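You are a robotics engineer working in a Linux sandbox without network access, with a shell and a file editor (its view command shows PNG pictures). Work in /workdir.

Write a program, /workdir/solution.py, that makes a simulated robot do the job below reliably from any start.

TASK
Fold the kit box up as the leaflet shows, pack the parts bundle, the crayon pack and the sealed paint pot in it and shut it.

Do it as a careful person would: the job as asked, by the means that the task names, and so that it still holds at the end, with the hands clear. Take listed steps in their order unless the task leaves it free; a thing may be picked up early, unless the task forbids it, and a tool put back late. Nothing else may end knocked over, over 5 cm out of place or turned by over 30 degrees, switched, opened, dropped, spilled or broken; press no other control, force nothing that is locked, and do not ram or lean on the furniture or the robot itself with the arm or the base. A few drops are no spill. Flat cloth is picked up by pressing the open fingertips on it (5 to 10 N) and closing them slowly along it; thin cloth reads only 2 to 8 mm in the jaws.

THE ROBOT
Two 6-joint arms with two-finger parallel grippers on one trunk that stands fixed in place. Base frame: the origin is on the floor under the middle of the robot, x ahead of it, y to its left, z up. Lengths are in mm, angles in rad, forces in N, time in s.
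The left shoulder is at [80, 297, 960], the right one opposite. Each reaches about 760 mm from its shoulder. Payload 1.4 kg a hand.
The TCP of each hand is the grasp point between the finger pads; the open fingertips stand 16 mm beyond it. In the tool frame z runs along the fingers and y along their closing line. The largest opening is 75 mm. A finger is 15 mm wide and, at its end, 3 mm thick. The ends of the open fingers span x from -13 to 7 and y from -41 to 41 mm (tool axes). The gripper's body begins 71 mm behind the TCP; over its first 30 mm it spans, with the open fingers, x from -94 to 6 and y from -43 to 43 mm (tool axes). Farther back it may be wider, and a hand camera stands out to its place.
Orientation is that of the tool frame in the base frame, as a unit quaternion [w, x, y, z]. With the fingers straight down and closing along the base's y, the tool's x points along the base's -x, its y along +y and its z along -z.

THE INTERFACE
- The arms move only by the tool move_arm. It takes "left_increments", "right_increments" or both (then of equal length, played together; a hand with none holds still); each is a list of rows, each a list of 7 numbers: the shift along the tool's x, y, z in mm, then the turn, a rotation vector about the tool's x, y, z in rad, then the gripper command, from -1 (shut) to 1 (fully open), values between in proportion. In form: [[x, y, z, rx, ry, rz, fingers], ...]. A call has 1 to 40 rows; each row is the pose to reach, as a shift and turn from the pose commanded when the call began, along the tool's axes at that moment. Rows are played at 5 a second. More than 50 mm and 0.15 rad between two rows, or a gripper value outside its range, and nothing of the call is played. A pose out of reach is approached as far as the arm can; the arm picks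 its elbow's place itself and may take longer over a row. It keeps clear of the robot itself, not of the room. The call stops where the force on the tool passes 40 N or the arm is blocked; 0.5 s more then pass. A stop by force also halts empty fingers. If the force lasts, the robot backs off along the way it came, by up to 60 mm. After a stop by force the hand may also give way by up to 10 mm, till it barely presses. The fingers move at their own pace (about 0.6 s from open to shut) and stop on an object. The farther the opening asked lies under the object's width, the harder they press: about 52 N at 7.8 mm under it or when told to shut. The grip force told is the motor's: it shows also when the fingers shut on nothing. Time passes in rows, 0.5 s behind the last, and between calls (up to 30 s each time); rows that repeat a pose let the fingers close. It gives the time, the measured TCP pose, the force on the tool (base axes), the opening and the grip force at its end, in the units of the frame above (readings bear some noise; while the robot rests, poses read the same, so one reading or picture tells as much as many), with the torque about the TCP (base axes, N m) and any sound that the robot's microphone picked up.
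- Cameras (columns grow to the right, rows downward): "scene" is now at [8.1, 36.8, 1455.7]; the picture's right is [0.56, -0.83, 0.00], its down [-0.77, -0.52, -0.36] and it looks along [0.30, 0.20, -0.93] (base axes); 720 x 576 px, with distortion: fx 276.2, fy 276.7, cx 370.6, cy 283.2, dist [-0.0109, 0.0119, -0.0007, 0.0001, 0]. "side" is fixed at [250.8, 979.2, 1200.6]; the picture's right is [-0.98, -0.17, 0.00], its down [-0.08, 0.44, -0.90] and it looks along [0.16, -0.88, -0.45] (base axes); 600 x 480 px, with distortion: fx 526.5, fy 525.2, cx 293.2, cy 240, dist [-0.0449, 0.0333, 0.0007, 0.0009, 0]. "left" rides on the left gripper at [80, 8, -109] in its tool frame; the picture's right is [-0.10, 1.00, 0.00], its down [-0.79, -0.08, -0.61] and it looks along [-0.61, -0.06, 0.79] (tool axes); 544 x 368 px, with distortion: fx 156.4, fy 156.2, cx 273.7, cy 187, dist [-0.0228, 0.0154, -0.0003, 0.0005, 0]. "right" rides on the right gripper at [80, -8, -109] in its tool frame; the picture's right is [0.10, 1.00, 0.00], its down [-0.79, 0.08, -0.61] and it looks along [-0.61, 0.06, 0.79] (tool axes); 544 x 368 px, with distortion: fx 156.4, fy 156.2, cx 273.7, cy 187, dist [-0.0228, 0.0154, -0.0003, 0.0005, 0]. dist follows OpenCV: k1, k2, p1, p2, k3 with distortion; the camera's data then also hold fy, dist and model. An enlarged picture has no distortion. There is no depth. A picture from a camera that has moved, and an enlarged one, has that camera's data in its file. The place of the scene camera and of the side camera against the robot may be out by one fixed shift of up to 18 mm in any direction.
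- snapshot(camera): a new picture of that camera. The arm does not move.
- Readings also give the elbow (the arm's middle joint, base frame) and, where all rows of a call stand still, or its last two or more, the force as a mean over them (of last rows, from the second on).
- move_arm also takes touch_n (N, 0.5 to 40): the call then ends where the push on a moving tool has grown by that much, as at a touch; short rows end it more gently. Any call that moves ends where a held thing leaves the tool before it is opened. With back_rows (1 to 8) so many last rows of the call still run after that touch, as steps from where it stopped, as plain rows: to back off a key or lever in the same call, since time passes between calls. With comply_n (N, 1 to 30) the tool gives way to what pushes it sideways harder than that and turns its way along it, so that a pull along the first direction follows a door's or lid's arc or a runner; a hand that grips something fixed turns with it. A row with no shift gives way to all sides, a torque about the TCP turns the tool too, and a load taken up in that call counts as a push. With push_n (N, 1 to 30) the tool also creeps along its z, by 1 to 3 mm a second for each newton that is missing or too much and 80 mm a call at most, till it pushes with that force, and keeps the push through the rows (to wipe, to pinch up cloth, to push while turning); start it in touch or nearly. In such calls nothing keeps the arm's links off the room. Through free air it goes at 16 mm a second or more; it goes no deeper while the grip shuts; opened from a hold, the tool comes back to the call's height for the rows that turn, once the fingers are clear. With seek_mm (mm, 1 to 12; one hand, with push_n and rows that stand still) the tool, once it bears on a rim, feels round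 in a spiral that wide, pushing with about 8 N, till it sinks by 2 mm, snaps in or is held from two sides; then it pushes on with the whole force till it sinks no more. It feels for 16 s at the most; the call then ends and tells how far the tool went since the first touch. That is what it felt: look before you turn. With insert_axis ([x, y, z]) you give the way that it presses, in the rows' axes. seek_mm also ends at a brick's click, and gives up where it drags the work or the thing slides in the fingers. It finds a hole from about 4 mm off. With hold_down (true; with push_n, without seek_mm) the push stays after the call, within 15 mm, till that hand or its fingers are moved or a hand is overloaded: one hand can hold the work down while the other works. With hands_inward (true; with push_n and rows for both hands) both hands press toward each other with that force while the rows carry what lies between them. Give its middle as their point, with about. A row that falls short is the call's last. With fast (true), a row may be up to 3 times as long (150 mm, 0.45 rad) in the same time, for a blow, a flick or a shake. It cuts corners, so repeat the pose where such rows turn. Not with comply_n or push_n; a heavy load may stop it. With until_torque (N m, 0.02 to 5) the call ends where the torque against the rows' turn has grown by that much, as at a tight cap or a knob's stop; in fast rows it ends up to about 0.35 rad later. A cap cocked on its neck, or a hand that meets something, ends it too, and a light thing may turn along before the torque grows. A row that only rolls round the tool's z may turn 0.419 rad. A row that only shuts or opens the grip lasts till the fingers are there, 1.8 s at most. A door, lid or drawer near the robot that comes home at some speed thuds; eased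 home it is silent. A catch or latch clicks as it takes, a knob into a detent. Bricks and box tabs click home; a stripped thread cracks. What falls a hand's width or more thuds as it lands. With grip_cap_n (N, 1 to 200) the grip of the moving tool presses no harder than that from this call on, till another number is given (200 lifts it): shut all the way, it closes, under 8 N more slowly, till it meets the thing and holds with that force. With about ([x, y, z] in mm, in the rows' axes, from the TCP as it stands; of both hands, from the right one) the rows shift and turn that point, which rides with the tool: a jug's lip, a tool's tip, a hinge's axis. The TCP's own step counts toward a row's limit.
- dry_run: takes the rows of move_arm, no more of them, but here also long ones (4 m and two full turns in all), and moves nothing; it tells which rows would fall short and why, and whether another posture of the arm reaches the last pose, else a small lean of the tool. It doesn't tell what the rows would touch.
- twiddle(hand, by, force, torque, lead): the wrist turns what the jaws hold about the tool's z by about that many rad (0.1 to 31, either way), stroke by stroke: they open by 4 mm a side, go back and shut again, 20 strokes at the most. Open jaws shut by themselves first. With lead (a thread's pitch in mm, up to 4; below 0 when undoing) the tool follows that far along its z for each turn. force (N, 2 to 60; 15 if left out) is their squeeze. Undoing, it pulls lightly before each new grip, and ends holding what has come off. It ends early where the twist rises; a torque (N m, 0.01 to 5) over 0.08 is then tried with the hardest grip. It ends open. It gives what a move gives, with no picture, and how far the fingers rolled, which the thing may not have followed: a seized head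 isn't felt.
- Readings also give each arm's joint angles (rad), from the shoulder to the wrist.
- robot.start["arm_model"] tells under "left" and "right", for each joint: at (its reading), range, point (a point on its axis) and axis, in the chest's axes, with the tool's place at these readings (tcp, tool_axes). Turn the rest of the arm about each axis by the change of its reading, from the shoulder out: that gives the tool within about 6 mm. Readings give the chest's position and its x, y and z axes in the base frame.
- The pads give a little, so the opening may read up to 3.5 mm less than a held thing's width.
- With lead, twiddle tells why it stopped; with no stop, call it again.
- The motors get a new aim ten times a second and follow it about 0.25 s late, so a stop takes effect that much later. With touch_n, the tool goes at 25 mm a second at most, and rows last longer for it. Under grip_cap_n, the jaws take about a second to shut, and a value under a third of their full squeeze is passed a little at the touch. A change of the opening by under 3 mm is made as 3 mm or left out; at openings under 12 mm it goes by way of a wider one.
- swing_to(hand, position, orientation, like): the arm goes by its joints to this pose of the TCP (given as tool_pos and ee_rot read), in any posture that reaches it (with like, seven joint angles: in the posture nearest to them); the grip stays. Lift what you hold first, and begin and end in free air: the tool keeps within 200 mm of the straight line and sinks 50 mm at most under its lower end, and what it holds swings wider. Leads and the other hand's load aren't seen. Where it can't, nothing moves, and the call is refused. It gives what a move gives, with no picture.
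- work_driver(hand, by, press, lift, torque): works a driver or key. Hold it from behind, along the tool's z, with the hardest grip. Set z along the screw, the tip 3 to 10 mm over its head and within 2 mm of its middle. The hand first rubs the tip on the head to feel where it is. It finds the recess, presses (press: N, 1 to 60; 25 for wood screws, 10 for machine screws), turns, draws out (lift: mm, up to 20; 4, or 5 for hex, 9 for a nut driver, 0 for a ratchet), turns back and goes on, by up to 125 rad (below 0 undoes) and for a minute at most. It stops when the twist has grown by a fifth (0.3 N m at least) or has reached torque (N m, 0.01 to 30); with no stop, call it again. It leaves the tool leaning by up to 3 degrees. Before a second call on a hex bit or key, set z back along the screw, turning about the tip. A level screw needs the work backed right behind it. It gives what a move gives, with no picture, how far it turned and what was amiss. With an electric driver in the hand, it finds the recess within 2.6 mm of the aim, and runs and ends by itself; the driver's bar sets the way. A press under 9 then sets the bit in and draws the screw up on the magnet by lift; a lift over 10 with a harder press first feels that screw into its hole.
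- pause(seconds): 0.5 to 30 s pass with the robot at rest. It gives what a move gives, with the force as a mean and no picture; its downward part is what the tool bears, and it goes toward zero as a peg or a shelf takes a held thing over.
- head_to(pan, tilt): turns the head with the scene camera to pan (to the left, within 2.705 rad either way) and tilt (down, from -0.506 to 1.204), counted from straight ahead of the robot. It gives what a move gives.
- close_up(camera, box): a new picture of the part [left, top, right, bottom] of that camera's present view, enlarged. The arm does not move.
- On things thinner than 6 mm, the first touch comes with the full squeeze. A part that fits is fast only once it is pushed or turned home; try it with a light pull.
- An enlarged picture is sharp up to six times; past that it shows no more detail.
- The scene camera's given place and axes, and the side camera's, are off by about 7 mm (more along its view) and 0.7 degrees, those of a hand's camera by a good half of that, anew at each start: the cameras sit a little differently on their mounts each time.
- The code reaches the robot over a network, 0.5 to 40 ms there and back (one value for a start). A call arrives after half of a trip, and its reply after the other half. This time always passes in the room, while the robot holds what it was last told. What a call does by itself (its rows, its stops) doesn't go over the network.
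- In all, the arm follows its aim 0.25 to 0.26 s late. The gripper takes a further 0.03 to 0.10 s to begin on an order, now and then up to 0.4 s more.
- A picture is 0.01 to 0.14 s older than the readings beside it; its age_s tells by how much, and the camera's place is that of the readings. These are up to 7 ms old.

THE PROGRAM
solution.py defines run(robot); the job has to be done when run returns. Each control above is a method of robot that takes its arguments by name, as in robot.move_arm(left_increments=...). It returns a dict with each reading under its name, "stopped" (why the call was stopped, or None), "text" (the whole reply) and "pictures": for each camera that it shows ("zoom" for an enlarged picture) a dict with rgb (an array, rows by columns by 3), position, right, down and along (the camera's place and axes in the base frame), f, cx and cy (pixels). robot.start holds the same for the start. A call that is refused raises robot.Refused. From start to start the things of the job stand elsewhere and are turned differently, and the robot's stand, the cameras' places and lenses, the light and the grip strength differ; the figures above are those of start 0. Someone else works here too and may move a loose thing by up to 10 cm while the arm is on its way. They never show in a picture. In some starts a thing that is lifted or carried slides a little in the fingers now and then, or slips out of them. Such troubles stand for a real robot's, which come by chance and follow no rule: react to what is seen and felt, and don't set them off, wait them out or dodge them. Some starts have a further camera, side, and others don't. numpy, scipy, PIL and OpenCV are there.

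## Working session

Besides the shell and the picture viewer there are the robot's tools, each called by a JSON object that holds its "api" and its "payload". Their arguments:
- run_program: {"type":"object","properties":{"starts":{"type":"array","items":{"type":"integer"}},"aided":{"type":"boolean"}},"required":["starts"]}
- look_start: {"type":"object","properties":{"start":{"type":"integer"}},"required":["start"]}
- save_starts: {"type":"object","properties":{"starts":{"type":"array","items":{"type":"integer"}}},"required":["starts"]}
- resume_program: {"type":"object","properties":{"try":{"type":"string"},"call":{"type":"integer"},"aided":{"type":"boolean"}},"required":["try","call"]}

Start 0 reads:
clock: 0.0
left_tool_pos: [298.3, 256.0, 952.5]
left_ee_rot: [-0.001, 0.002, 1.0, -0.004]
left_wrist_force: [-0.5, 0.3, -0.3]
left_ft_torque: [-0.02, -0.01, 0.02]
left_width: 75.0
left_grip_force: 0.1
left_joint angles: [0.148, 0.059, 0.0, 1.874, 1.208, 1.562, 0.145]
left_elbow: [95.1, 295.0, 1224.1]
right_tool_pos: [298.0, -398.0, 949.5]
right_ee_rot: [-0.01, 0.003, 1.0, -0.009]
right_wrist_force: [0.3, 0.2, 1.4]
right_ft_torque: [-0.04, 0.0, -0.02]
right_width: 75.0
right_grip_force: 0.1
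right_joint angles: [-0.323, 0.122, 0.0, 1.822, 1.213, 1.593, -0.318]
right_elbow: [108.9, -317.0, 1222.0]
chest position: [0.1, 0.1, 959.9]
chest axes: [[1.0, 0.0, 0.0], [0.0, 1.0, 0.0], [0.0, 0.0, 1.0]]
head pan, tilt: [0.597, 1.201]
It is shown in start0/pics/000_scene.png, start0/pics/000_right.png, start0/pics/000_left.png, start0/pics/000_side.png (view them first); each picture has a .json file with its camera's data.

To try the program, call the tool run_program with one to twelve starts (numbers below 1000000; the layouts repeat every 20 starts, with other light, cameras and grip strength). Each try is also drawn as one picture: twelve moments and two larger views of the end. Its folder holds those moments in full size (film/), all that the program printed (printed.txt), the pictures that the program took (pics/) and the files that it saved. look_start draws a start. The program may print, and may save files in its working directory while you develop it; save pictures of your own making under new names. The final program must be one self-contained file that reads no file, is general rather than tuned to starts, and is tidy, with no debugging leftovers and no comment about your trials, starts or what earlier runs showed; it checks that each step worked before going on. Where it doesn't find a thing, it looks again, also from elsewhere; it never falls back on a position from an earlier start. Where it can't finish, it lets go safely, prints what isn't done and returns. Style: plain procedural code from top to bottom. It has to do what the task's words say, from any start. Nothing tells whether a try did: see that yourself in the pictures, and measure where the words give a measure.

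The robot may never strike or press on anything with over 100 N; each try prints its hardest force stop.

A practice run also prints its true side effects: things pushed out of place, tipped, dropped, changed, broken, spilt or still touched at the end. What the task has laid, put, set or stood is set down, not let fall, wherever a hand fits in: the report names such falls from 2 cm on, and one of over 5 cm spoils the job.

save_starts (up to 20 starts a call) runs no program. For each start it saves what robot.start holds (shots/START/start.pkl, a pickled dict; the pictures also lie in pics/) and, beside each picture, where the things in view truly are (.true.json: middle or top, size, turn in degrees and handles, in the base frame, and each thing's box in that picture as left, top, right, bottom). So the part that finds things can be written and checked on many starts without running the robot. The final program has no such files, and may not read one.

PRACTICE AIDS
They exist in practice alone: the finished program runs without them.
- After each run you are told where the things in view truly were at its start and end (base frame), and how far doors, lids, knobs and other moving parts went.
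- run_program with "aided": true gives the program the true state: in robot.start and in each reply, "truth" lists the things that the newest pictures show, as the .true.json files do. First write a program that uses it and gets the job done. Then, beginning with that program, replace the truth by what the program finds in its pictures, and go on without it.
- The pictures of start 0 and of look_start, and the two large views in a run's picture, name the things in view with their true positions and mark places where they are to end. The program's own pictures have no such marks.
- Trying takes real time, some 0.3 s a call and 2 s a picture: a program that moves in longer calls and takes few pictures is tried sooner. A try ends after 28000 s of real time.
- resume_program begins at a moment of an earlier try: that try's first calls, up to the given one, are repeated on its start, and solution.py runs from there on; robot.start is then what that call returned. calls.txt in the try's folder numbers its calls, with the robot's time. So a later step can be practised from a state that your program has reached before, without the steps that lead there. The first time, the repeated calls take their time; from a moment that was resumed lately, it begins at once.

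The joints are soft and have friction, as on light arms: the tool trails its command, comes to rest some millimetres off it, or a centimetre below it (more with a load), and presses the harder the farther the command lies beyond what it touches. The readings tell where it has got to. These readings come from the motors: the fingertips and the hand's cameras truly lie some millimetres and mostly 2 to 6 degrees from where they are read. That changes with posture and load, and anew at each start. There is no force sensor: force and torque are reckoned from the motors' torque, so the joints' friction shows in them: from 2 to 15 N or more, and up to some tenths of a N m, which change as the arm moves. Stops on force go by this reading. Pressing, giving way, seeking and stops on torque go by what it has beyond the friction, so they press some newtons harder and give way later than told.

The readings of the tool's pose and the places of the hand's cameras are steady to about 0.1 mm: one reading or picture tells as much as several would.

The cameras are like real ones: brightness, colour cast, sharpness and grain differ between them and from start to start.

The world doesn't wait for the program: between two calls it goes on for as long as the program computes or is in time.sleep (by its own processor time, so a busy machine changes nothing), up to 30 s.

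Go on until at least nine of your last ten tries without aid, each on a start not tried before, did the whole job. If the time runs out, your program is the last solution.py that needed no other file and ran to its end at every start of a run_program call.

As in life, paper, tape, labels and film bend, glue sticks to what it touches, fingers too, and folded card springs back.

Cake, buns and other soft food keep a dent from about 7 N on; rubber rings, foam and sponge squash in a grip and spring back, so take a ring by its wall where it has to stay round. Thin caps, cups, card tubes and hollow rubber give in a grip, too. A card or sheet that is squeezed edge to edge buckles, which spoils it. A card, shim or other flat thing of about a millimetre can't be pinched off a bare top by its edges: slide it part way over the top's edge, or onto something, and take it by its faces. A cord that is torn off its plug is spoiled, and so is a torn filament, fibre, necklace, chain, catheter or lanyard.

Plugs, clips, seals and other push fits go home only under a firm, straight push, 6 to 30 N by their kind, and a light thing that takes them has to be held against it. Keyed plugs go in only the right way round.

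```bash
cd /workdir; ls -laR . | head -50; cat start0/pics/*.json; nproc; free -g; python3 -c "import cv2, scipy, numpy, sys; print(cv2.__version__, scipy.__version__, numpy.__version__, sys.version)"
```

```text
.:
total 16
drwxr-xr-x  4 agent agent 4096 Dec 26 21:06 .
drwxr-xr-x 22 root  root  4096 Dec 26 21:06 ..
drwxr-xr-x  2 agent agent 4096 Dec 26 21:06 pics
drwxr-xr-x  3 agent agent 4096 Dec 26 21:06 start0

./pics:
total 8
drwxr-xr-x 2 agent agent 4096 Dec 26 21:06 .
drwxr-xr-x 4 agent agent 4096 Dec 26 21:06 ..

./start0:
total 12
drwxr-xr-x 3 agent agent 4096 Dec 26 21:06 .
drwxr-xr-x 4 agent agent 4096 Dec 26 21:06 ..
drwxr-xr-x 2 agent agent 4096 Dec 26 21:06 pics

./start0/pics:
total 1492
drwxr-xr-x 2 agent agent   4096 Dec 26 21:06 .
drwxr-xr-x 3 agent agent   4096 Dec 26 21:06 ..
-rw-r--r-- 1 agent agent    277 Jan  1  1970 000_left.json
-rw-r--r-- 1 agent agent 269398 Jan  1  1970 000_left.png
-rw-r--r-- 1 agent agent    275 Jan  1  1970 000_right.json
-rw-r--r-- 1 agent agent 270470 Jan  1  1970 000_right.png
-rw-r--r-- 1 agent agent    271 Jan  1  1970 000_scene.json
-rw-r--r-- 1 agent agent 613585 Jan  1  1970 000_scene.png
-rw-r--r-- 1 agent agent    275 Jan  1  1970 000_side.json
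-rw-r--r-- 1 agent agent 341735 Jan  1  1970 000_side.png
{"position": [219.6, 265.7, 1061.1], "right": [0.1006, 0.9949, -0.0102], "down": [0.7884, -0.0735, 0.6108], "along": [0.6069, -0.0694, -0.7918], "f": 156.4, "cx": 273.7, "cy": 187.0, "fy": 156.2, "dist": [-0.0228, 0.0154, -0.0003, 0.0005, 0], "model": "radial", "age_s": 0.125}{"position": [219.9, -403.4, 1061.3], "right": [-0.0936, 0.9955, -0.015], "down": [0.8004, 0.0842, 0.5934], "along": [0.592, 0.0436, -0.8047], "f": 156.4, "cx": 273.7, "cy": 187.0, "fy": 156.2, "dist": [-0.0228, 0.0154, -0.0003, 0.0005, 0], "model": "radial", "age_s": 0.127}{"position": [8.1, 36.8, 1455.7], "right": [0.5616, -0.8274, 0.0], "down": [-0.7712, -0.5234, -0.3624], "along": [0.2998, 0.2035, -0.932], "f": 276.2, "cx": 370.6, "cy": 283.2, "fy": 276.7, "dist": [-0.0109, 0.0119, -0.0007, 0.0001, 0], "model": "radial", "age_s": 0.105}{"position": [250.8, 979.2, 1200.6], "right": [-0.9846, -0.1746, 0.0], "down": [-0.0778, 0.4386, -0.8953], "along": [0.1563, -0.8816, -0.4454], "f": 526.5, "cx": 293.2, "cy": 240.0, "fy": 525.2, "dist": [-0.0449, 0.0333, 0.0007, 0.0009, 0], "model": "radial", "age_s": 0.129}2
               total        used        free      shared  buff/cache   available
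Mem:               3           0           3           0           0           3
Swap:              0           0           0
4.12.0 1.16.1 2.3.5 3.13.15 (main, Aug  5 2026, 12:25:43) [GCC 15.3.0]
```

View /workdir/start0/pics/000_scene.png

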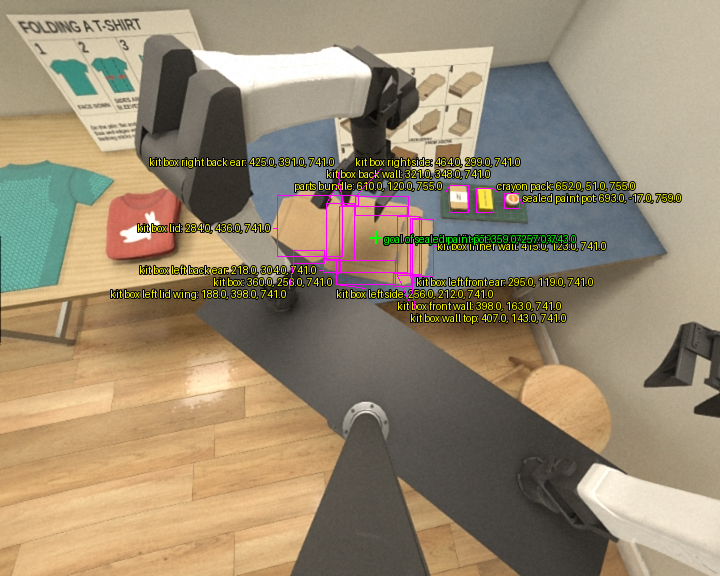

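View /workdir/start0/pics/000_right.png

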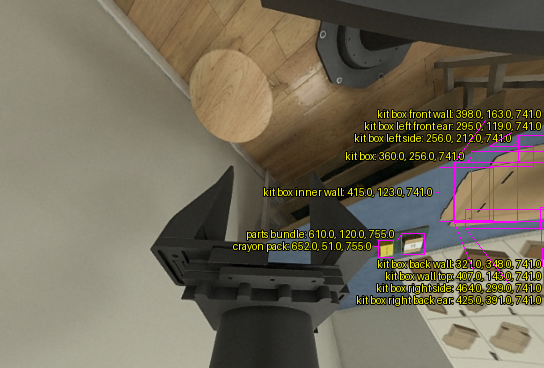

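View /workdir/start0/pics/000_left.png

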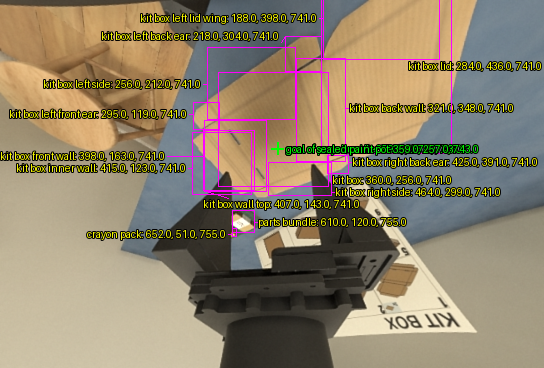

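View /workdir/start0/pics/000_side.png

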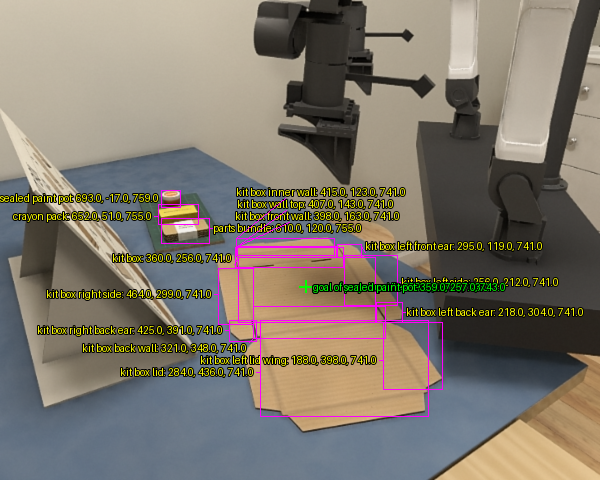

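{"api": "save_starts", "payload": {"starts": [0,1,2,3,4,5,6,7,8,9,10,11,12,13,14,15,16,17,18,19]}}

```text
shots/0: start.pkl, pics/000_scene.true.json, pics/000_right.true.json, pics/000_left.true.json, pics/000_side.true.json
shots/1: start.pkl, pics/000_scene.true.json, pics/000_right.true.json, pics/000_left.true.json, pics/000_side.true.json
shots/2: start.pkl, pics/000_scene.true.json, pics/000_right.true.json, pics/000_left.true.json, pics/000_side.true.json
shots/3: start.pkl, pics/000_scene.true.json, pics/000_right.true.json, pics/000_left.true.json, pics/000_side.true.json
shots/4: start.pkl, pics/000_scene.true.json, pics/000_right.true.json, pics/000_left.true.json, pics/000_side.true.json
shots/5: start.pkl, pics/000_scene.true.json, pics/000_right.true.json, pics/000_left.true.json, pics/000_side.true.json
shots/6: start.pkl, pics/000_scene.true.json, pics/000_right.true.json, pics/000_left.true.json, pics/000_side.true.json
shots/7: start.pkl, pics/000_scene.true.json, pics/000_right.true.json, pics/000_left.true.json, pics/000_side.true.json
shots/8: start.pkl, pics/000_scene.true.json, pics/000_right.true.json, pics/000_left.true.json, pics/000_side.true.json
shots/9: start.pkl, pics/000_scene.true.json, pics/000_right.true.json, pics/000_left.true.json, pics/000_side.true.json
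shots/10: start.pkl, pics/000_scene.true.json, pics/000_right.true.json, pics/000_left.true.json, pics/000_side.true.json
shots/11: start.pkl, pics/000_scene.true.json, pics/000_right.true.json, pics/000_left.true.json, pics/000_side.true.json
shots/12: start.pkl, pics/000_scene.true.json, pics/000_right.true.json, pics/000_left.true.json, pics/000_side.true.json
shots/13: start.pkl, pics/000_scene.true.json, pics/000_right.true.json, pics/000_left.true.json, pics/000_side.true.json
shots/14: start.pkl, pics/000_scene.true.json, pics/000_right.true.json, pics/000_left.true.json, pics/000_side.true.json
shots/15: start.pkl, pics/000_scene.true.json, pics/000_right.true.json, pics/000_left.true.json, pics/000_side.true.json
shots/16: start.pkl, pics/000_scene.true.json, pics/000_right.true.json, pics/000_left.true.json, pics/000_side.true.json
shots/17: start.pkl, pics/000_scene.true.json, pics/000_right.true.json, pics/000_left.true.json, pics/000_side.true.json
shots/18: start.pkl, pics/000_scene.true.json, pics/000_right.true.json, pics/000_left.true.json, pics/000_side.true.json
shots/19: start.pkl, pics/000_scene.true.json, pics/000_right.true.json, pics/000_left.true.json, pics/000_side.true.json
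```

```bash
cd /workdir; ls -R shots/0; cat shots/0/pics/000_scene.true.json; echo; python3 -c "
import pickle
d=pickle.load(open('shots/0/start.pkl','rb'))
for k,v in d.items():
    if k=='pictures':
        for c,p in v.items():
            print(c,{kk:(vv if kk!='rgb' else vv.shape) for kk,vv in p.items()})
    else: print(k,':',v)
"
```

```text
shots/0:
pics
start.pkl

shots/0/pics:
000_left.json
000_left.png
000_left.true.json
000_right.json
000_right.png
000_right.true.json
000_scene.json
000_scene.png
000_scene.true.json
000_side.json
000_side.png
000_side.true.json
{"time_s": 0.0, "things": [{"name": "kit box", "centre": [360.0, 256.0, 741.0], "size": [188.0, 163.0, 3.0], "yaw": 23.0, "tilt": 0, "foot_top_z": [740.0, 743.0], "box": [339, 206, 407, 272]}, {"name": "parts bundle", "centre": [610.0, 120.0, 755.0], "size": [84.0, 50.0, 16.0], "yaw": 31.0, "tilt": 0, "foot_top_z": [747.0, 763.0], "box": [449, 185, 468, 212]}, {"name": "kit box inside", "top": [359.0, 257.0, 743.0], "size": [161.0, 126.0], "yaw": 23.0}, {"name": "crayon pack", "centre": [652.0, 51.0, 755.0], "size": [74.0, 40.0, 17.0], "yaw": 31.0, "tilt": 0, "foot_top_z": [747.0, 764.0], "box": [476, 188, 493, 212]}, {"name": "sealed paint pot", "centre": [693.0, -17.0, 759.0], "size": [38.0, 38.0, 24.0], "yaw": 31.0, "tilt": 0, "foot_top_z": [747.0, 771.0], "box": [504, 193, 519, 208]}, {"name": "kit box left side", "centre": [256.0, 212.0, 741.0], "moves": "turns", "axis": [-0.39, 0.92, 0.0], "pivot": [273.0, 219.0, 741.0], "now": 0.0, "shut_open": [90.0, 0.0], "box": [336, 260, 395, 284]}, {"name": "kit box left back ear", "centre": [218.0, 304.0, 741.0], "handles": [[219.0, 321.0, 741.0]], "moves": "turns", "axis": [0.92, 0.39, 0.0], "pivot": [225.0, 284.0, 741.0], "now": 0.0, "shut_open": [90.0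, 0.0], "box": [323, 259, 340, 272]}, {"name": "kit box back wall", "centre": [321.0, 348.0, 741.0], "moves": "turns", "axis": [0.92, 0.39, 0.0], "pivot": [328.0, 331.0, 741.0], "now": -0.0, "shut_open": [90.0, 0.0], "box": [326, 203, 354, 260]}, {"name": "kit box left front ear", "centre": [295.0, 119.0, 741.0], "handles": [[309.0, 107.0, 741.0]], "moves": "turns", "axis": [-0.92, -0.39, 0.0], "pivot": [285.0, 140.0, 741.0], "now": 0.0, "shut_open": [90.0, 0.0], "box": [393, 273, 412, 286]}, {"name": "kit box front wall", "centre": [398.0, 163.0, 741.0], "moves": "turns", "axis": [-0.92, -0.39, 0.0], "pivot": [391.0, 181.0, 741.0], "now": -0.0, "shut_open": [90.0, 0.0], "box": [397, 216, 419, 275]}, {"name": "kit box wall top", "centre": [407.0, 143.0, 741.0], "moves": "turns", "axis": [-0.92, -0.39, 0.0], "pivot": [406.0, 146.0, 741.0], "now": 0.0, "shut_open": [90.0, 0.0], "box": [410, 218, 421, 274]}, {"name": "kit box right side", "centre": [464.0, 299.0, 741.0], "moves": "turns", "axis": [0.39, -0.92, 0.0], "pivot": [446.0, 292.0, 741.0], "now": 0.0, "shut_open": [90.0, 0.0], "box": [355, 196, 408, 215]}, {"name": "kit box inner wall", "centre": [415.0, 123.0, 741.0], "handles": [[419.0, 114.0, 741.0]], "moves": "turns", "axis": [-0.92, -0.39, 0.0], "pivot": [408.0, 140.0, 741.0], "now": 0.0, "shut_open": [90.0, 0.0], "box": [412, 219, 433, 276]}, {"name": "kit box left lid wing", "centre": [188.0, 398.0, 741.0], "handles": [[178.0, 403.0, 741.0]], "moves": "turns", "axis": [-0.39, 0.92, 0.0], "pivot": [202.0, 401.0, 741.0], "now": 0.0, "shut_open": [90.0, 0.0], "box": [293, 250, 324, 263]}, {"name": "kit box lid", "centre": [284.0, 436.0, 741.0], "moves": "turns", "axis": [0.92, 0.39, 0.0], "pivot": [314.0, 365.0, 741.0], "now": 0.0, "shut_open": [90.0, 0.0], "box":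 [277, 195, 342, 256]}, {"name": "kit box right back ear", "centre": [425.0, 391.0, 741.0], "handles": [[415.0, 403.0, 741.0]], "moves": "turns", "axis": [0.92, 0.39, 0.0], "pivot": [434.0, 372.0, 741.0], "now": 0.0, "shut_open": [90.0, 0.0], "box": [341, 195, 358, 205]}]}
stopped : None
text : clock: 0.0
left_tool_pos: [298.3, 256.0, 952.5]
left_ee_rot: [-0.001, 0.002, 1.0, -0.004]
left_wrist_force: [-0.5, 0.3, -0.3]
left_ft_torque: [-0.02, -0.01, 0.02]
left_width: 75.0
left_grip_force: 0.1
left_joint angles: [0.148, 0.059, 0.0, 1.874, 1.208, 1.562, 0.145]
left_elbow: [95.1, 295.0, 1224.1]
right_tool_pos: [298.0, -398.0, 949.5]
right_ee_rot: [-0.01, 0.003, 1.0, -0.009]
right_wrist_force: [0.3, 0.2, 1.4]
right_ft_torque: [-0.04, 0.0, -0.02]
right_width: 75.0
right_grip_force: 0.1
right_joint angles: [-0.323, 0.122, 0.0, 1.822, 1.213, 1.593, -0.318]
right_elbow: [108.9, -317.0, 1222.0]
chest position: [0.1, 0.1, 959.9]
chest axes: [[1.0, 0.0, 0.0], [0.0, 1.0, 0.0], [0.0, 0.0, 1.0]]
head pan, tilt: [0.597, 1.201]
clock : 0.0
left_tool_pos : [298.3, 256.0, 952.5]
left_ee_rot : [-0.001, 0.002, 1.0, -0.004]
left_wrist_force : [-0.5, 0.3, -0.3]
left_ft_torque : [-0.02, -0.01, 0.02]
left_width : 75.0
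left_grip_force : 0.1
left_joint angles : [0.148, 0.059, 0.0, 1.874, 1.208, 1.562, 0.145]
left_elbow : [95.1, 295.0, 1224.1]
right_tool_pos : [298.0, -398.0, 949.5]
right_ee_rot : [-0.01, 0.003, 1.0, -0.009]
right_wrist_force : [0.3, 0.2, 1.4]
right_ft_torque : [-0.04, 0.0, -0.02]
right_width : 75.0
right_grip_force : 0.1
right_joint angles : [-0.323, 0.122, 0.0, 1.822, 1.213, 1.593, -0.318]
right_elbow : [108.9, -317.0, 1222.0]
chest position : [0.1, 0.1, 959.9]
chest axes : [[1.0, 0.0, 0.0], [0.0, 1.0, 0.0], [0.0, 0.0, 1.0]]
head pan, tilt : [0.597, 1.201]
scene {'position': array([   8.1,   36.8, 1455.7]), 'right': array([ 0.5616, -0.8274,  0.    ]), 'down': array([-0.7712, -0.5234, -0.3624]), 'along': array([ 0.2998,  0.2035, -0.932 ]), 'f': 276.2, 'cx': 370.6, 'cy': 283.2, 'fy': 276.7, 'dist': array([-0.0109,  0.0119, -0.0007,  0.0001,  0.    ]), 'model': 'radial', 'age_s': 0.105, 'rgb': (576, 720, 3)}
right {'position': array([ 219.9, -403.4, 1061.3]), 'right': array([-0.0936,  0.9955, -0.015 ]), 'down': array([0.8004, 0.0842, 0.5934]), 'along': array([ 0.592 ,  0.0436, -0.8047]), 'f': 156.4, 'cx': 273.7, 'cy': 187.0, 'fy': 156.2, 'dist': array([-0.0228,  0.0154, -0.0003,  0.0005,  0.    ]), 'model': 'radial', 'age_s': 0.127, 'rgb': (368, 544, 3)}
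left {'position': array([ 219.6,  265.7, 1061.1]), 'right': array([ 0.1006,  0.9949, -0.0102]), 'down': array([ 0.7884, -0.0735,  0.6108]), 'along': array([ 0.6069, -0.0694, -0.7918]), 'f': 156.4, 'cx': 273.7, 'cy': 187.0, 'fy': 156.2, 'dist': array([-0.0228,  0.0154, -0.0003,  0.0005,  0.    ]), 'model': 'radial', 'age_s': 0.125, 'rgb': (368, 544, 3)}
side {'position': array([ 250.8,  979.2, 1200.6]), 'right': array([-0.9846, -0.1746,  0.    ]), 'down': array([-0.0778,  0.4386, -0.8953]), 'along': array([ 0.1563, -0.8816, -0.4454]), 'f': 526.5, 'cx': 293.2, 'cy': 240.0, 'fy': 525.2, 'dist': array([-0.0449,  0.0333,  0.0007,  0.0009,  0.    ]), 'model': 'radial', 'age_s': 0.129, 'rgb': (480, 600, 3)}
arm_model : {'left': {'at': [0.14853, 0.05917, 0.0, 1.87466, 1.20812, 1.5612, 0.14469], 'range': [[-2.58309, 3.01942], [-1.53589, 2.05949], [0.0, 0.0], [0.03491, 3.05433], [-1.53589, 1.53589], [0.03491, 3.10669], [-2.05949, 2.05949]], 'point': [[60.0, 300.0, -40.9], [79.8, 297.0, 0.0], [79.8, 297.0, 0.0], [95.2, 294.7, 263.5], [342.8, 257.7, 232.6], [381.8, 251.8, 158.6], [342.7, 257.3, 123.3]], 'axis': [[0.0, 0.0, -1.0], [0.148, 0.989, 0.0], [0.0, 0.0, 0.0], [0.148, 0.989, 0.0], [0.148, 0.989, 0.0], [0.989, -0.148, -0.0003], [0.0018, 0.0094, 1.0]], 'slides': [False, False, False, False, False, False, False], 'tcp': [298.5, 256.3, -7.6], 'tool_axes': [[-1.0, 0.0039, 0.0017], [0.0039, 0.9999, -0.0094], [-0.0018, -0.0094, -1.0]]}, 'right': {'at': [-0.32271, 0.122, 0.0, 1.82143, 1.21248, 1.59314, -0.31748], 'range': [[-2.58309, 3.01942], [-1.53589, 2.05949], [0.0, 0.0], [0.03491, 3.05433], [-1.53589, 1.53589], [0.03491, 3.10669], [-2.05949, 2.05949]], 'point': [[60.0, -300.0, -40.9], [79.0, -306.3, 0.0], [79.0, -306.3, 0.0], [109.4, -316.5, 262.0], [346.6, -395.8, 228.7], [383.0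, -408.0, 154.2], [344.8, -396.1, 119.4]], 'axis': [[0.0, 0.0, 1.0], [0.3171, 0.9484, 0.0], [0.0, 0.0, 0.0], [0.3171, 0.9484, 0.0], [0.3171, 0.9484, 0.0], [-0.9483, 0.3171, 0.0143], [-0.0206, -0.0167, -0.9996]], 'slides': [False, False, False, False, False, False, False], 'tcp': [298.1, -398.0, -10.6], 'tool_axes': [[-0.9998, 0.0053, 0.0206], [0.005, 0.9998, -0.0168], [-0.0206, -0.0167, -0.9996]]}}
```

```bash
cd /workdir; cat > tabulate.py <<'E'
import json,pickle,glob,numpy as np
for s in range(20):
    th={}
    for f in glob.glob(f'shots/{s}/pics/*.true.json'):
        for t in json.load(open(f))['things']: th[t['name']]=t
    d=pickle.load(open(f'shots/{s}/start.pkl','rb'))
    b=th['kit box']
    print(s,list(d['pictures']),'box',b['centre'],b['size'],b['yaw'],'in',th.get('kit box inside',{}).get('size'), 'head',d['head pan, tilt'],'L',d['left_tool_pos'],'R',d['right_tool_pos'])
    for n in th:
        if not n.startswith('kit box'): print('      ',n,th[n]['centre'],th[n]['size'],th[n]['yaw'])
    print('     ',[n[8:] for n in th if n.startswith('kit box')])
E
python3 tabulate.py
python3 -c "
import cv2,numpy as np
for k in range(5):
    ims=[cv2.imread(f'shots/{s}/pics/000_scene.png') for s in range(4*k,4*k+4)]
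    cv2.imwrite(f'pics/ov{k}.png',np.vstack([np.hstack(ims[:2]),np.hstack(ims[2:])]))
"
```

```text
0 ['scene', 'right', 'left', 'side'] box [360.0, 256.0, 741.0] [188.0, 163.0, 3.0] 23.0 in [161.0, 126.0] head [0.597, 1.201] L [298.3, 256.0, 952.5] R [298.0, -398.0, 949.5]
       parts bundle [610.0, 120.0, 755.0] [84.0, 50.0, 16.0] 31.0
       crayon pack [652.0, 51.0, 755.0] [74.0, 40.0, 17.0] 31.0
       sealed paint pot [693.0, -17.0, 759.0] [38.0, 38.0, 24.0] 31.0
      ['', 'inside', 'left side', 'left back ear', 'back wall', 'left front ear', 'front wall', 'wall top', 'right side', 'inner wall', 'left lid wing', 'lid', 'right back ear']
1 ['scene', 'right', 'left', 'side'] box [347.0, 184.0, 741.0] [188.0, 163.0, 3.0] 37.0 in [161.0, 126.0] head [0.257, 1.1] L [298.7, 156.1, 974.8] R [313.7, -120.5, 953.8]
       parts bundle [618.0, -119.0, 755.0] [84.0, 50.0, 16.0] -119.0
       crayon pack [549.0, -79.0, 755.0] [74.0, 40.0, 17.0] -119.0
       sealed paint pot [479.0, -40.0, 759.0] [38.0, 38.0, 24.0] -119.0
      ['', 'inside', 'left side', 'back wall', 'left back ear', 'front wall', 'left front ear', 'wall top', 'inner wall', 'right side', 'right back ear', 'lid', 'left lid wing']
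2 ['scene', 'right', 'left', 'side'] box [422.0, 123.0, 741.0] [188.0, 163.0, 3.0] 72.0 in [161.0, 126.0] head [0.164, 1.037] L [312.4, 120.4, 953.0] R [357.3, -169.2, 953.4]
       parts bundle [719.0, -111.0, 755.0] [84.0, 50.0, 16.0] -63.0
       crayon pack [648.0, -147.0, 755.0] [74.0, 40.0, 17.0] -63.0
       sealed paint pot [577.0, -183.0, 759.0] [38.0, 38.0, 24.0] -63.0
      ['', 'inside', 'back wall', 'left back ear', 'lid', 'left lid wing', 'left side', 'right back ear', 'right lid wing', 'right side', 'lid flap', 'left front ear', 'front wall']
3 ['scene', 'right', 'left', 'side'] box [323.0, 158.0, 741.0] [188.0, 163.0, 3.0] 63.0 in [161.0, 126.0] head [0.072, 1.117] L [353.3, 174.4, 953.2] R [309.3, -111.4, 953.8]
       parts bundle [497.0, -6.0, 755.0] [84.0, 50.0, 16.0] 34.0
       crayon pack [542.0, -72.0, 755.0] [74.0, 40.0, 17.0] 34.0
       sealed paint pot [587.0, -138.0, 759.0] [38.0, 38.0, 24.0] 34.0
      ['', 'inside', 'front wall', 'right side', 'wall top', 'right front ear', 'back wall', 'inner wall', 'left front ear', 'left side', 'right back ear', 'left back ear', 'lid']
4 ['scene', 'right', 'left', 'side'] box [431.0, 137.0, 741.0] [188.0, 163.0, 3.0] 54.0 in [161.0, 126.0] head [0.241, 1.007] L [350.5, 186.2, 952.8] R [270.1, -65.7, 1009.6]
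       parts bundle [594.0, -34.0, 755.0] [84.0, 50.0, 16.0] 146.0
       crayon pack [639.0, 33.0, 755.0] [74.0, 40.0, 17.0] 146.0
       sealed paint pot [684.0, 99.0, 759.0] [38.0, 38.0, 24.0] 146.0
      ['', 'inside', 'back wall', 'lid', 'left back ear', 'right back ear', 'left side', 'left lid wing', 'right lid wing', 'right side', 'lid flap', 'front wall', 'wall top']
5 ['scene', 'right', 'left', 'side'] box [300.0, 151.0, 741.0] [188.0, 163.0, 3.0] 25.0 in [161.0, 126.0] head [0.319, 1.127] L [295.3, 154.4, 1023.4] R [316.4, -99.8, 953.7]
       parts bundle [443.0, -64.0, 755.0] [84.0, 50.0, 16.0] 108.0
       crayon pack [519.0, -39.0, 755.0] [74.0, 40.0, 17.0] 108.0
       sealed paint pot [595.0, -15.0, 759.0] [38.0, 38.0, 24.0] 108.0
       goods board [519.0, -39.0, 743.0] [130.0, 260.0, 7.0] 108.0
      ['', 'inside', 'inner wall', 'left front ear', 'wall top', 'front wall', 'back wall', 'left side', 'right side', 'left back ear', 'right back ear', 'right front ear']
6 ['scene', 'right', 'left', 'side'] box [407.0, 193.0, 741.0] [188.0, 163.0, 3.0] 52.0 in [161.0, 126.0] head [0.054, 1.087] L [321.6, 232.8, 1001.9] R [363.0, -470.1, 952.1]
       parts bundle [517.0, -70.0, 755.0] [84.0, 50.0, 16.0] 140.0
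       crayon pack [569.0, -9.0, 755.0] [74.0, 40.0, 17.0] 140.0
       sealed paint pot [620.0, 52.0, 759.0] [38.0, 38.0, 24.0] 140.0
      ['', 'inside', 'back wall', 'left back ear', 'lid', 'right back ear', 'left side', 'left lid wing', 'right lid wing', 'right side', 'lid flap', 'front wall', 'wall top']
7 ['scene', 'right', 'left', 'side'] box [380.0, 55.0, 741.0] [188.0, 163.0, 3.0] 29.0 in [161.0, 126.0] head [0.122, 0.956] L [317.4, 112.3, 953.3] R [341.8, -197.4, 952.7]
       parts bundle [650.0, -102.0, 755.0] [84.0, 50.0, 16.0] -53.0
       crayon pack [586.0, -151.0, 755.0] [74.0, 40.0, 17.0] -53.0
       sealed paint pot [523.0, -199.0, 759.0] [38.0, 38.0, 24.0] -53.0
      ['', 'inside', 'back wall', 'left back ear', 'lid', 'left front ear', 'left side', 'right back ear', 'left lid wing', 'right side', 'inner wall', 'right lid wing', 'wall top']
8 ['scene', 'right', 'left', 'side'] box [393.0, 165.0, 741.0] [188.0, 163.0, 3.0] 44.0 in [161.0, 126.0] head [-0.002, 1.051] L [299.6, 147.5, 978.7] R [315.0, -107.8, 953.6]
       parts bundle [636.0, -227.0, 755.0] [84.0, 50.0, 16.0] -166.0
       crayon pack [617.0, -149.0, 755.0] [74.0, 40.0, 17.0] -166.0
       sealed paint pot [598.0, -71.0, 759.0] [38.0, 38.0, 24.0] -166.0
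      ['', 'inside', 'left back ear', 'left side', 'back wall', 'left front ear', 'left lid wing', 'lid', 'front wall', 'right back ear', 'wall top', 'right side', 'inner wall']
9 ['scene', 'right', 'left', 'side'] box [341.0, 171.0, 741.0] [188.0, 163.0, 3.0] 47.0 in [161.0, 126.0] head [-0.087, 1.0] L [299.2, 145.5, 1023.6] R [349.9, -497.0, 953.4]
       parts bundle [614.0, 2.0, 755.0] [84.0, 50.0, 16.0] -5.0
       crayon pack [607.0, -78.0, 755.0] [74.0, 40.0, 17.0] -5.0
       sealed paint pot [600.0, -157.0, 759.0] [38.0, 38.0, 24.0] -5.0
      ['', 'inside', 'left side', 'back wall', 'left back ear', 'front wall', 'left front ear', 'wall top', 'inner wall', 'right side', 'right back ear', 'lid', 'left lid wing']
10 ['scene', 'right', 'left', 'side'] box [404.0, 273.0, 741.0] [188.0, 163.0, 3.0] 20.0 in [161.0, 126.0] head [0.456, 1.091] L [298.4, 262.3, 1026.2] R [296.6, -402.6, 951.2]
       parts bundle [659.0, 115.0, 755.0] [84.0, 50.0, 16.0] -43.0
       crayon pack [604.0, 57.0, 755.0] [74.0, 40.0, 17.0] -43.0
       sealed paint pot [549.0, -1.0, 759.0] [38.0, 38.0, 24.0] -43.0
      ['', 'inside', 'left side', 'left back ear', 'left front ear', 'back wall', 'front wall', 'left lid wing', 'wall top', 'inner wall', 'lid', 'right side', 'right back ear']
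11 ['scene', 'right', 'left', 'side'] box [336.0, 211.0, 741.0] [188.0, 163.0, 3.0] 39.0 in [161.0, 126.0] head [0.377, 1.079] L [287.5, 170.1, 1019.7] R [321.1, -88.8, 953.5]
       parts bundle [656.0, -19.0, 755.0] [84.0, 50.0, 16.0] -85.0
       crayon pack [577.0, -25.0, 755.0] [74.0, 40.0, 17.0] -85.0
       sealed paint pot [497.0, -31.0, 759.0] [38.0, 38.0, 24.0] -85.0
       goods board [577.0, -25.0, 743.0] [130.0, 260.0, 7.0] -85.0
      ['', 'inside', 'left front ear', 'left side', 'left back ear', 'back wall', 'front wall', 'inner wall', 'wall top', 'right side', 'right back ear', 'right front ear']
12 ['scene', 'right', 'left', 'side'] box [363.0, 231.0, 741.0] [188.0, 163.0, 3.0] 13.0 in [161.0, 126.0] head [0.271, 1.051] L [319.3, 235.7, 984.5] R [323.1, -81.9, 953.5]
       parts bundle [544.0, -62.0, 755.0] [84.0, 50.0, 16.0] 130.0
       crayon pack [605.0, -11.0, 755.0] [74.0, 40.0, 17.0] 130.0
       sealed paint pot [666.0, 41.0, 759.0] [38.0, 38.0, 24.0] 130.0
      ['', 'inside', 'left side', 'back wall', 'left back ear', 'front wall', 'left front ear', 'wall top', 'inner wall', 'right side', 'right back ear', 'lid', 'right front ear']
13 ['scene', 'right', 'left', 'side'] box [333.0, 202.0, 741.0] [188.0, 163.0, 3.0] 69.0 in [161.0, 126.0] head [0.332, 0.969] L [307.5, 251.2, 970.2] R [290.4, -420.3, 1004.2]
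       parts bundle [655.0, -74.0, 755.0] [84.0, 50.0, 16.0] -141.0
       crayon pack [605.0, -11.0, 755.0] [74.0, 40.0, 17.0] -141.0
       sealed paint pot [555.0, 51.0, 759.0] [38.0, 38.0, 24.0] -141.0
      ['', 'inside', 'back wall', 'right side', 'right back ear', 'front wall', 'lid', 'left side', 'right front ear', 'left back ear', 'right lid wing', 'wall top', 'inner wall']
14 ['scene', 'right', 'left', 'side'] box [377.0, 249.0, 741.0] [188.0, 163.0, 3.0] 68.0 in [161.0, 126.0] head [0.255, 1.025] L [378.7, 274.2, 953.4] R [323.9, -78.7, 953.4]
       parts bundle [528.0, -32.0, 755.0] [84.0, 50.0, 16.0] 107.0
       crayon pack [605.0, -8.0, 755.0] [74.0, 40.0, 17.0] 107.0
       sealed paint pot [681.0, 15.0, 759.0] [38.0, 38.0, 24.0] 107.0
      ['', 'inside', 'right side', 'back wall', 'front wall', 'right back ear', 'wall top', 'left side', 'right front ear', 'inner wall', 'left back ear', 'left front ear', 'lid']
15 ['scene', 'right', 'left', 'side'] box [390.0, 110.0, 741.0] [188.0, 163.0, 3.0] 18.0 in [161.0, 126.0] head [0.255, 1.052] L [300.3, 147.8, 980.9] R [316.6, -112.4, 993.9]
       parts bundle [620.0, 1.0, 755.0] [84.0, 50.0, 16.0] 50.0
       crayon pack [681.0, -51.0, 755.0] [74.0, 40.0, 17.0] 50.0
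       sealed paint pot [742.0, -103.0, 759.0] [38.0, 38.0, 24.0] 50.0
      ['', 'inside', 'left back ear', 'left side', 'back wall', 'left front ear', 'left lid wing', 'lid', 'inner wall', 'wall top', 'front wall', 'right back ear', 'right side']
16 ['scene', 'right', 'left', 'side'] box [311.0, 93.0, 741.0] [188.0, 163.0, 3.0] 24.0 in [161.0, 126.0] head [0.237, 1.138] L [361.5, 164.7, 953.6] R [307.3, -131.1, 953.6]
       parts bundle [660.0, -128.0, 755.0] [84.0, 50.0, 16.0] -135.0
       crayon pack [603.0, -72.0, 755.0] [74.0, 40.0, 17.0] -135.0
       sealed paint pot [547.0, -15.0, 759.0] [38.0, 38.0, 24.0] -135.0
      ['', 'inside', 'right side', 'right back ear', 'back wall', 'left front ear', 'inner wall', 'wall top', 'front wall', 'right lid wing', 'right front ear', 'lid', 'left side']
17 ['scene', 'right', 'left', 'side'] box [368.0, 93.0, 741.0] [188.0, 163.0, 3.0] 31.0 in [161.0, 126.0] head [-0.028, 1.058] L [261.6, 75.4, 981.6] R [289.5, -166.5, 1006.6]
       parts bundle [690.0, -169.0, 755.0] [84.0, 50.0, 16.0] -121.0
       crayon pack [621.0, -128.0, 755.0] [74.0, 40.0, 17.0] -121.0
       sealed paint pot [553.0, -86.0, 759.0] [38.0, 38.0, 24.0] -121.0
      ['', 'inside', 'left side', 'left back ear', 'back wall', 'left lid wing', 'left front ear', 'lid', 'front wall', 'wall top', 'right side', 'right back ear', 'inner wall']
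18 ['scene', 'right', 'left', 'side'] box [376.0, 122.0, 741.0] [188.0, 163.0, 3.0] 35.0 in [161.0, 126.0] head [0.183, 1.058] L [317.9, 112.0, 953.8] R [322.1, -95.8, 953.6]
       parts bundle [658.0, -39.0, 755.0] [84.0, 50.0, 16.0] -37.0
       crayon pack [610.0, -103.0, 755.0] [74.0, 40.0, 17.0] -37.0
       sealed paint pot [563.0, -168.0, 759.0] [38.0, 38.0, 24.0] -37.0
      ['', 'inside', 'left side', 'left front ear', 'back wall', 'left back ear', 'front wall', 'wall top', 'right side', 'inner wall', 'lid', 'right back ear', 'left lid wing']
19 ['scene', 'right', 'left', 'side'] box [366.0, 97.0, 741.0] [188.0, 163.0, 3.0] 21.0 in [161.0, 126.0] head [-0.033, 1.065] L [317.7, 101.6, 954.0] R [304.1, -136.8, 999.5]
       parts bundle [685.0, -191.0, 755.0] [84.0, 50.0, 16.0] -141.0
       crayon pack [634.0, -129.0, 755.0] [74.0, 40.0, 17.0] -141.0
       sealed paint pot [584.0, -67.0, 759.0] [38.0, 38.0, 24.0] -141.0
      ['', 'inside', 'left side', 'back wall', 'left back ear', 'front wall', 'left front ear', 'wall top', 'right side', 'right back ear', 'inner wall', 'lid', 'left lid wing']
```

View /workdir/pics/ov0.png

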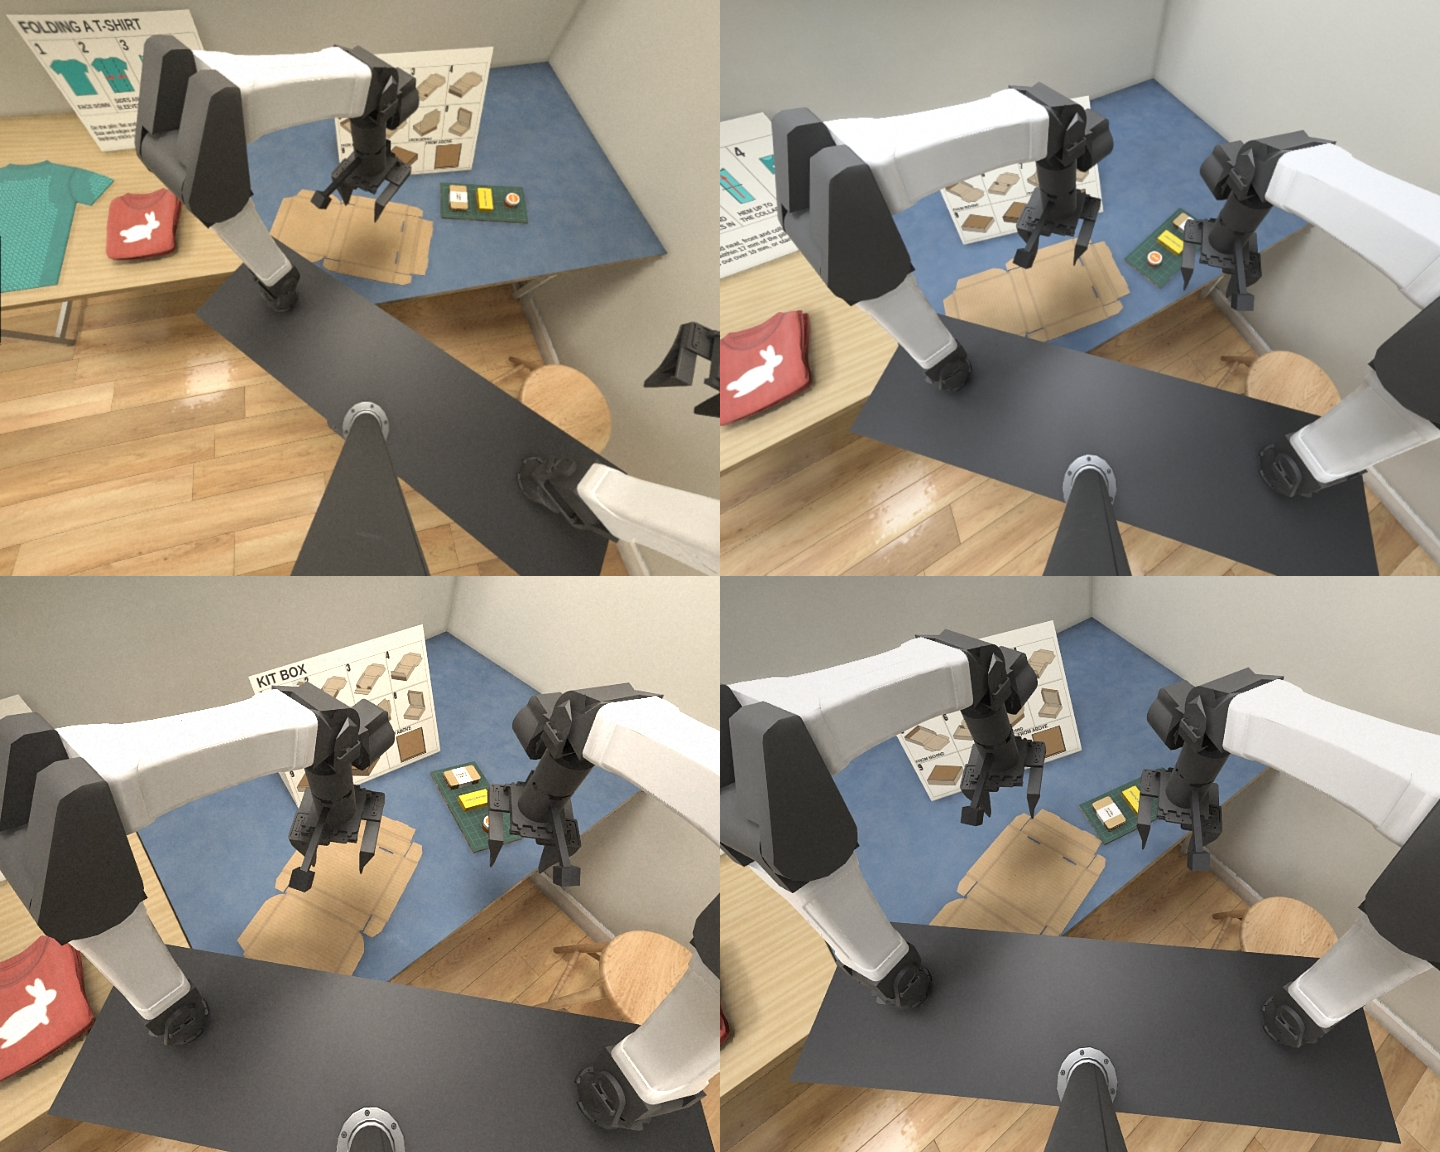

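```bash
cd /workdir; cat > solution.py <<'E'
import numpy as np, cv2
from scipy.spatial.transform import Rotation as Rot
def run(robot):
    print([m for m in dir(robot) if not m.startswith('_')])
    rows=[[0,-30*i*-1,-10*i,0,0,0,1] for i in range(1,9)]
    rr=[[0,-30*i,-10*i,0,0,0,1] for i in range(1,9)]
    r=robot.move_arm(left_increments=rows,right_increments=rr)
    print(r['text']); print(list(r['pictures']), [k for k in r])
    print(r['truth'])
    r=robot.head_to(pan=0.3,tilt=0.8)
    print(r['text'])
    r=robot.snapshot(camera='scene')
    p=r['pictures']['scene']
    def proj(X):
        d=np.array(X)-p['position']
        return p['cx']+p['f']*d@p['right']/(d@p['along']),p['cy']+p['f']*d@p['down']/(d@p['along'])
    u,v=proj([690,250,860])
    print(u,v)
    r=robot.close_up(camera='scene',box=[int(u-130),int(v-110),int(u+130),int(v+110)])
    print(r['text'],{k:(x if k!='rgb' else x.shape) for k,x in r['pictures']['zoom'].items()})
    for du in (-50,50):
        for dv in (-45,45):
            r=robot.close_up(camera='scene',box=[int(u+du-60),int(v+dv-50),int(u+du+60),int(v+dv+50)])
    u,v=proj([380,140,740])
    r=robot.close_up(camera='scene',box=[int(u-120),int(v-100),int(u+120),int(v+100)])
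E
```

```text
(no output)
```

{"api": "run_program", "payload": {"starts": [2], "aided": true}}

```text
start 2: the program ran to its end; ended at 3 s after 9 calls; force stops 0; side effects: none; picture: runs/002_start2/film.png
truly, at the start (base frame, mm): kit box middle [422.0, 123.0, 741.0], turned 72.0 degrees; parts bundle middle [719.0, -111.0, 755.0], turned -63.0 degrees; kit box inside top [420.0, 123.0, 743.0], turned 72.0 degrees; crayon pack middle [648.0, -147.0, 755.0], turned -63.0 degrees; sealed paint pot middle [577.0, -183.0, 759.0], turned -63.0 degrees; kit box back wall middle [326.0, 155.0, 741.0], turned to -0.0 degrees (shut 90.0, open 0.0); kit box left back ear middle [292.0, 48.0, 741.0], turned to 0.0 degrees (shut 90.0, open 0.0); kit box lid middle [236.0, 185.0, 741.0], turned to 0.0 degrees (shut 90.0, open 0.0); kit box left lid wing middle [201.0, 87.0, 741.0], turned to 0.0 degrees (shut 90.0, open 0.0); kit box left side middle [386.0, 16.0, 741.0], turned to 0.0 degrees (shut 90.0, open 0.0); kit box right back ear middle [363.0, 261.0, 741.0], turned to 0.0 degrees (shut 90.0, open 0.0); kit box right lid wing middle [266.0, 283.0, 741.0], turned to 0.0 degrees (shut 90.0, open 0.0); kit box right side middle [457.0, 230.0, 741.0], turned to 0.0 degrees (shut 90.0, open 0.0); kit box lid flap middle [150.0, 213.0, 741.0], turned to 0.0 degrees (shut 90.0, open 0.0); kit box left front ear middle [482.0, -16.0, 741.0], turned to 0.0 degrees (shut 90.0, open 0.0); kit box front wall middle [517.0, 91.0, 741.0], turned to -0.0 degrees (shut 90.0, open 0.0)
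truly, at the end (base frame, mm): kit box middle [422.0, 123.0, 741.0], turned 72.0 degrees; parts bundle middle [719.0, -111.0, 755.0], turned -63.0 degrees; kit box inside top [420.0, 123.0, 743.0], turned 72.0 degrees; crayon pack middle [648.0, -147.0, 755.0], turned -63.0 degrees; sealed paint pot middle [577.0, -183.0, 759.0], turned -63.0 degrees; kit box right lid wing middle [266.0, 283.0, 741.0], turned to 0.0 degrees (shut 90.0, open 0.0); kit box right back ear middle [363.0, 261.0, 741.0], turned to 0.0 degrees (shut 90.0, open 0.0); kit box lid middle [236.0, 185.0, 741.0], turned to 0.0 degrees (shut 90.0, open 0.0); kit box right side middle [457.0, 230.0, 741.0], turned to 0.0 degrees (shut 90.0, open 0.0); kit box back wall middle [326.0, 155.0, 741.0], turned to -0.0 degrees (shut 90.0, open 0.0); kit box lid flap middle [150.0, 213.0, 741.0], turned to 0.0 degrees (shut 90.0, open 0.0); kit box right front ear middle [553.0, 198.0, 741.0], turned to 0.0 degrees (shut 90.0, open 0.0); kit box left lid wing middle [201.0, 87.0, 741.0], turned to 0.0 degrees (shut 90.0, open 0.0); kit box left back ear middle [292.0, 48.0, 741.0], turned to 0.0 degrees (shut 90.0, open 0.0); kit box front wall middle [517.0, 91.0, 741.0], turned to -0.0 degrees (shut 90.0, open 0.0)
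truly, parts that move: kit box back wall turns from 90 (shut) to 0 (open) degrees: -0 at the start, -0 to -0 on the way, -0 at the end; kit box left back ear turns from 90 (shut) to 0 (open) degrees: 0 at the start, 0 to 0 on the way, 0 at the end; kit box lid turns from 90 (shut) to 0 (open) degrees: 0 at the start, 0 to 0 on the way, 0 at the end; kit box left lid wing turns from 90 (shut) to 0 (open) degrees: 0 at the start, 0 to 0 on the way, 0 at the end; kit box left side turns from 90 (shut) to 0 (open) degrees: 0 at the start, 0 to 0 on the way, 0 at the end; kit box right back ear turns from 90 (shut) to 0 (open) degrees: 0 at the start, 0 to 0 on the way, 0 at the end; kit box right lid wing turns from 90 (shut) to 0 (open) degrees: 0 at the start, 0 to 0 on the way, 0 at the end; kit box right side turns from 90 (shut) to 0 (open) degrees: 0 at the start, 0 to 0 on the way, 0 at the end
90.0, 0.0]}, {'name': 'kit box right side', 'centre': [457.0, 230.0, 741.0], 'moves': 'turns', 'axis': [0.95, -0.32, 0.0], 'pivot': [451.0, 212.0, 741.0], 'now': 0.0, 'shut_open': [90.0, 0.0]}, {'name': 'kit box back wall', 'centre': [326.0, 155.0, 741.0], 'moves': 'turns', 'axis': [0.32, 0.95, 0.0], 'pivot': [344.0, 149.0, 741.0], 'now': -0.0, 'shut_open': [90.0, 0.0]}, {'name': 'kit box lid flap', 'centre': [150.0, 213.0, 741.0], 'handles': [[144.0, 215.0, 741.0]], 'moves': 'turns', 'axis': [0.32, 0.95, 0.0], 'pivot': [164.0, 209.0, 741.0], 'now': 0.0, 'shut_open': [90.0, 0.0]}, {'name': 'kit box right front ear', 'centre': [553.0, 198.0, 741.0], 'handles': [[568.0, 189.0, 741.0]], 'moves': 'turns', 'axis': [-0.32, -0.95, 0.0], 'pivot': [532.0, 206.0, 741.0], 'now': 0.0, 'shut_open': [90.0, 0.0]}, {'name': 'kit box left lid wing', 'centre': [201.0, 87.0, 741.0], 'handles': [[192.0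, 83.0, 741.0]], 'moves': 'turns', 'axis': [-0.95, 0.32, 0.0], 'pivot': [208.0, 100.0, 741.0], 'now': 0.0, 'shut_open': [90.0, 0.0]}, {'name': 'kit box left back ear', 'centre': [292.0, 48.0, 741.0], 'handles': [[280.0, 60.0, 741.0]], 'moves': 'turns', 'axis': [0.32, 0.95, 0.0], 'pivot': [312.0, 40.0, 741.0], 'now': 0.0, 'shut_open': [90.0, 0.0]}, {'name': 'kit box front wall', 'centre': [517.0, 91.0, 741.0], 'moves': 'turns', 'axis': [-0.32, -0.95, 0.0], 'pivot': [499.0, 97.0, 741.0], 'now': -0.0, 'shut_open': [90.0, 0.0]}]
clock: 3.3
left_tool_pos: [311.7, 359.8, 1034.1]
left_ee_rot: [0.006, -0.002, 1.0, 0.013]
left_wrist_force: [-4.2, -1.0, -2.6]
left_ft_torque: [0.09, -0.05, 0.02]
left_width: 75.0
left_grip_force: 0.1
left_joint angles: [-0.187, 0.117, 0.0, 1.482, 1.525, 1.593, -0.182]
left_elbow: [109.7, 309.1, 1221.8]
right_tool_pos: [356.0, -391.2, 1022.4]
right_ee_rot: [0.01, 0.003, 1.0, 0.0]
right_wrist_force: [-3.4, 1.0, -3.0]
right_ft_torque: [-0.08, -0.06, -0.05]
right_width: 75.0
right_grip_force: 0.0
right_joint angles: [-0.265, 0.311, 0.0, 1.293, 1.518, 1.566, -0.26]
right_elbow: [157.1, -326.0, 1211.0]
chest position: [-0.1, -0.0, 959.8]
chest axes: [[1.0, 0.0, 0.0], [0.0, 1.0, 0.0], [0.0, 0.0, 1.0]]
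head pan, tilt: [0.3, 0.799]
362.19405214600613 264.73533012104355
2.63 times; it has an f, cx and cy of its own {'position': array([  48.5,   29.2, 1489.2]), 'right': array([ 0.2952, -0.9554,  0.    ]), 'down': array([-0.6849, -0.2116, -0.6972]), 'along': array([ 0.6662,  0.2059, -0.7168]), 'f': 946.2, 'cx': 382.6, 'cy': 339.5, 'age_s': 0.029, 'rgb': (579, 720, 3)}
```

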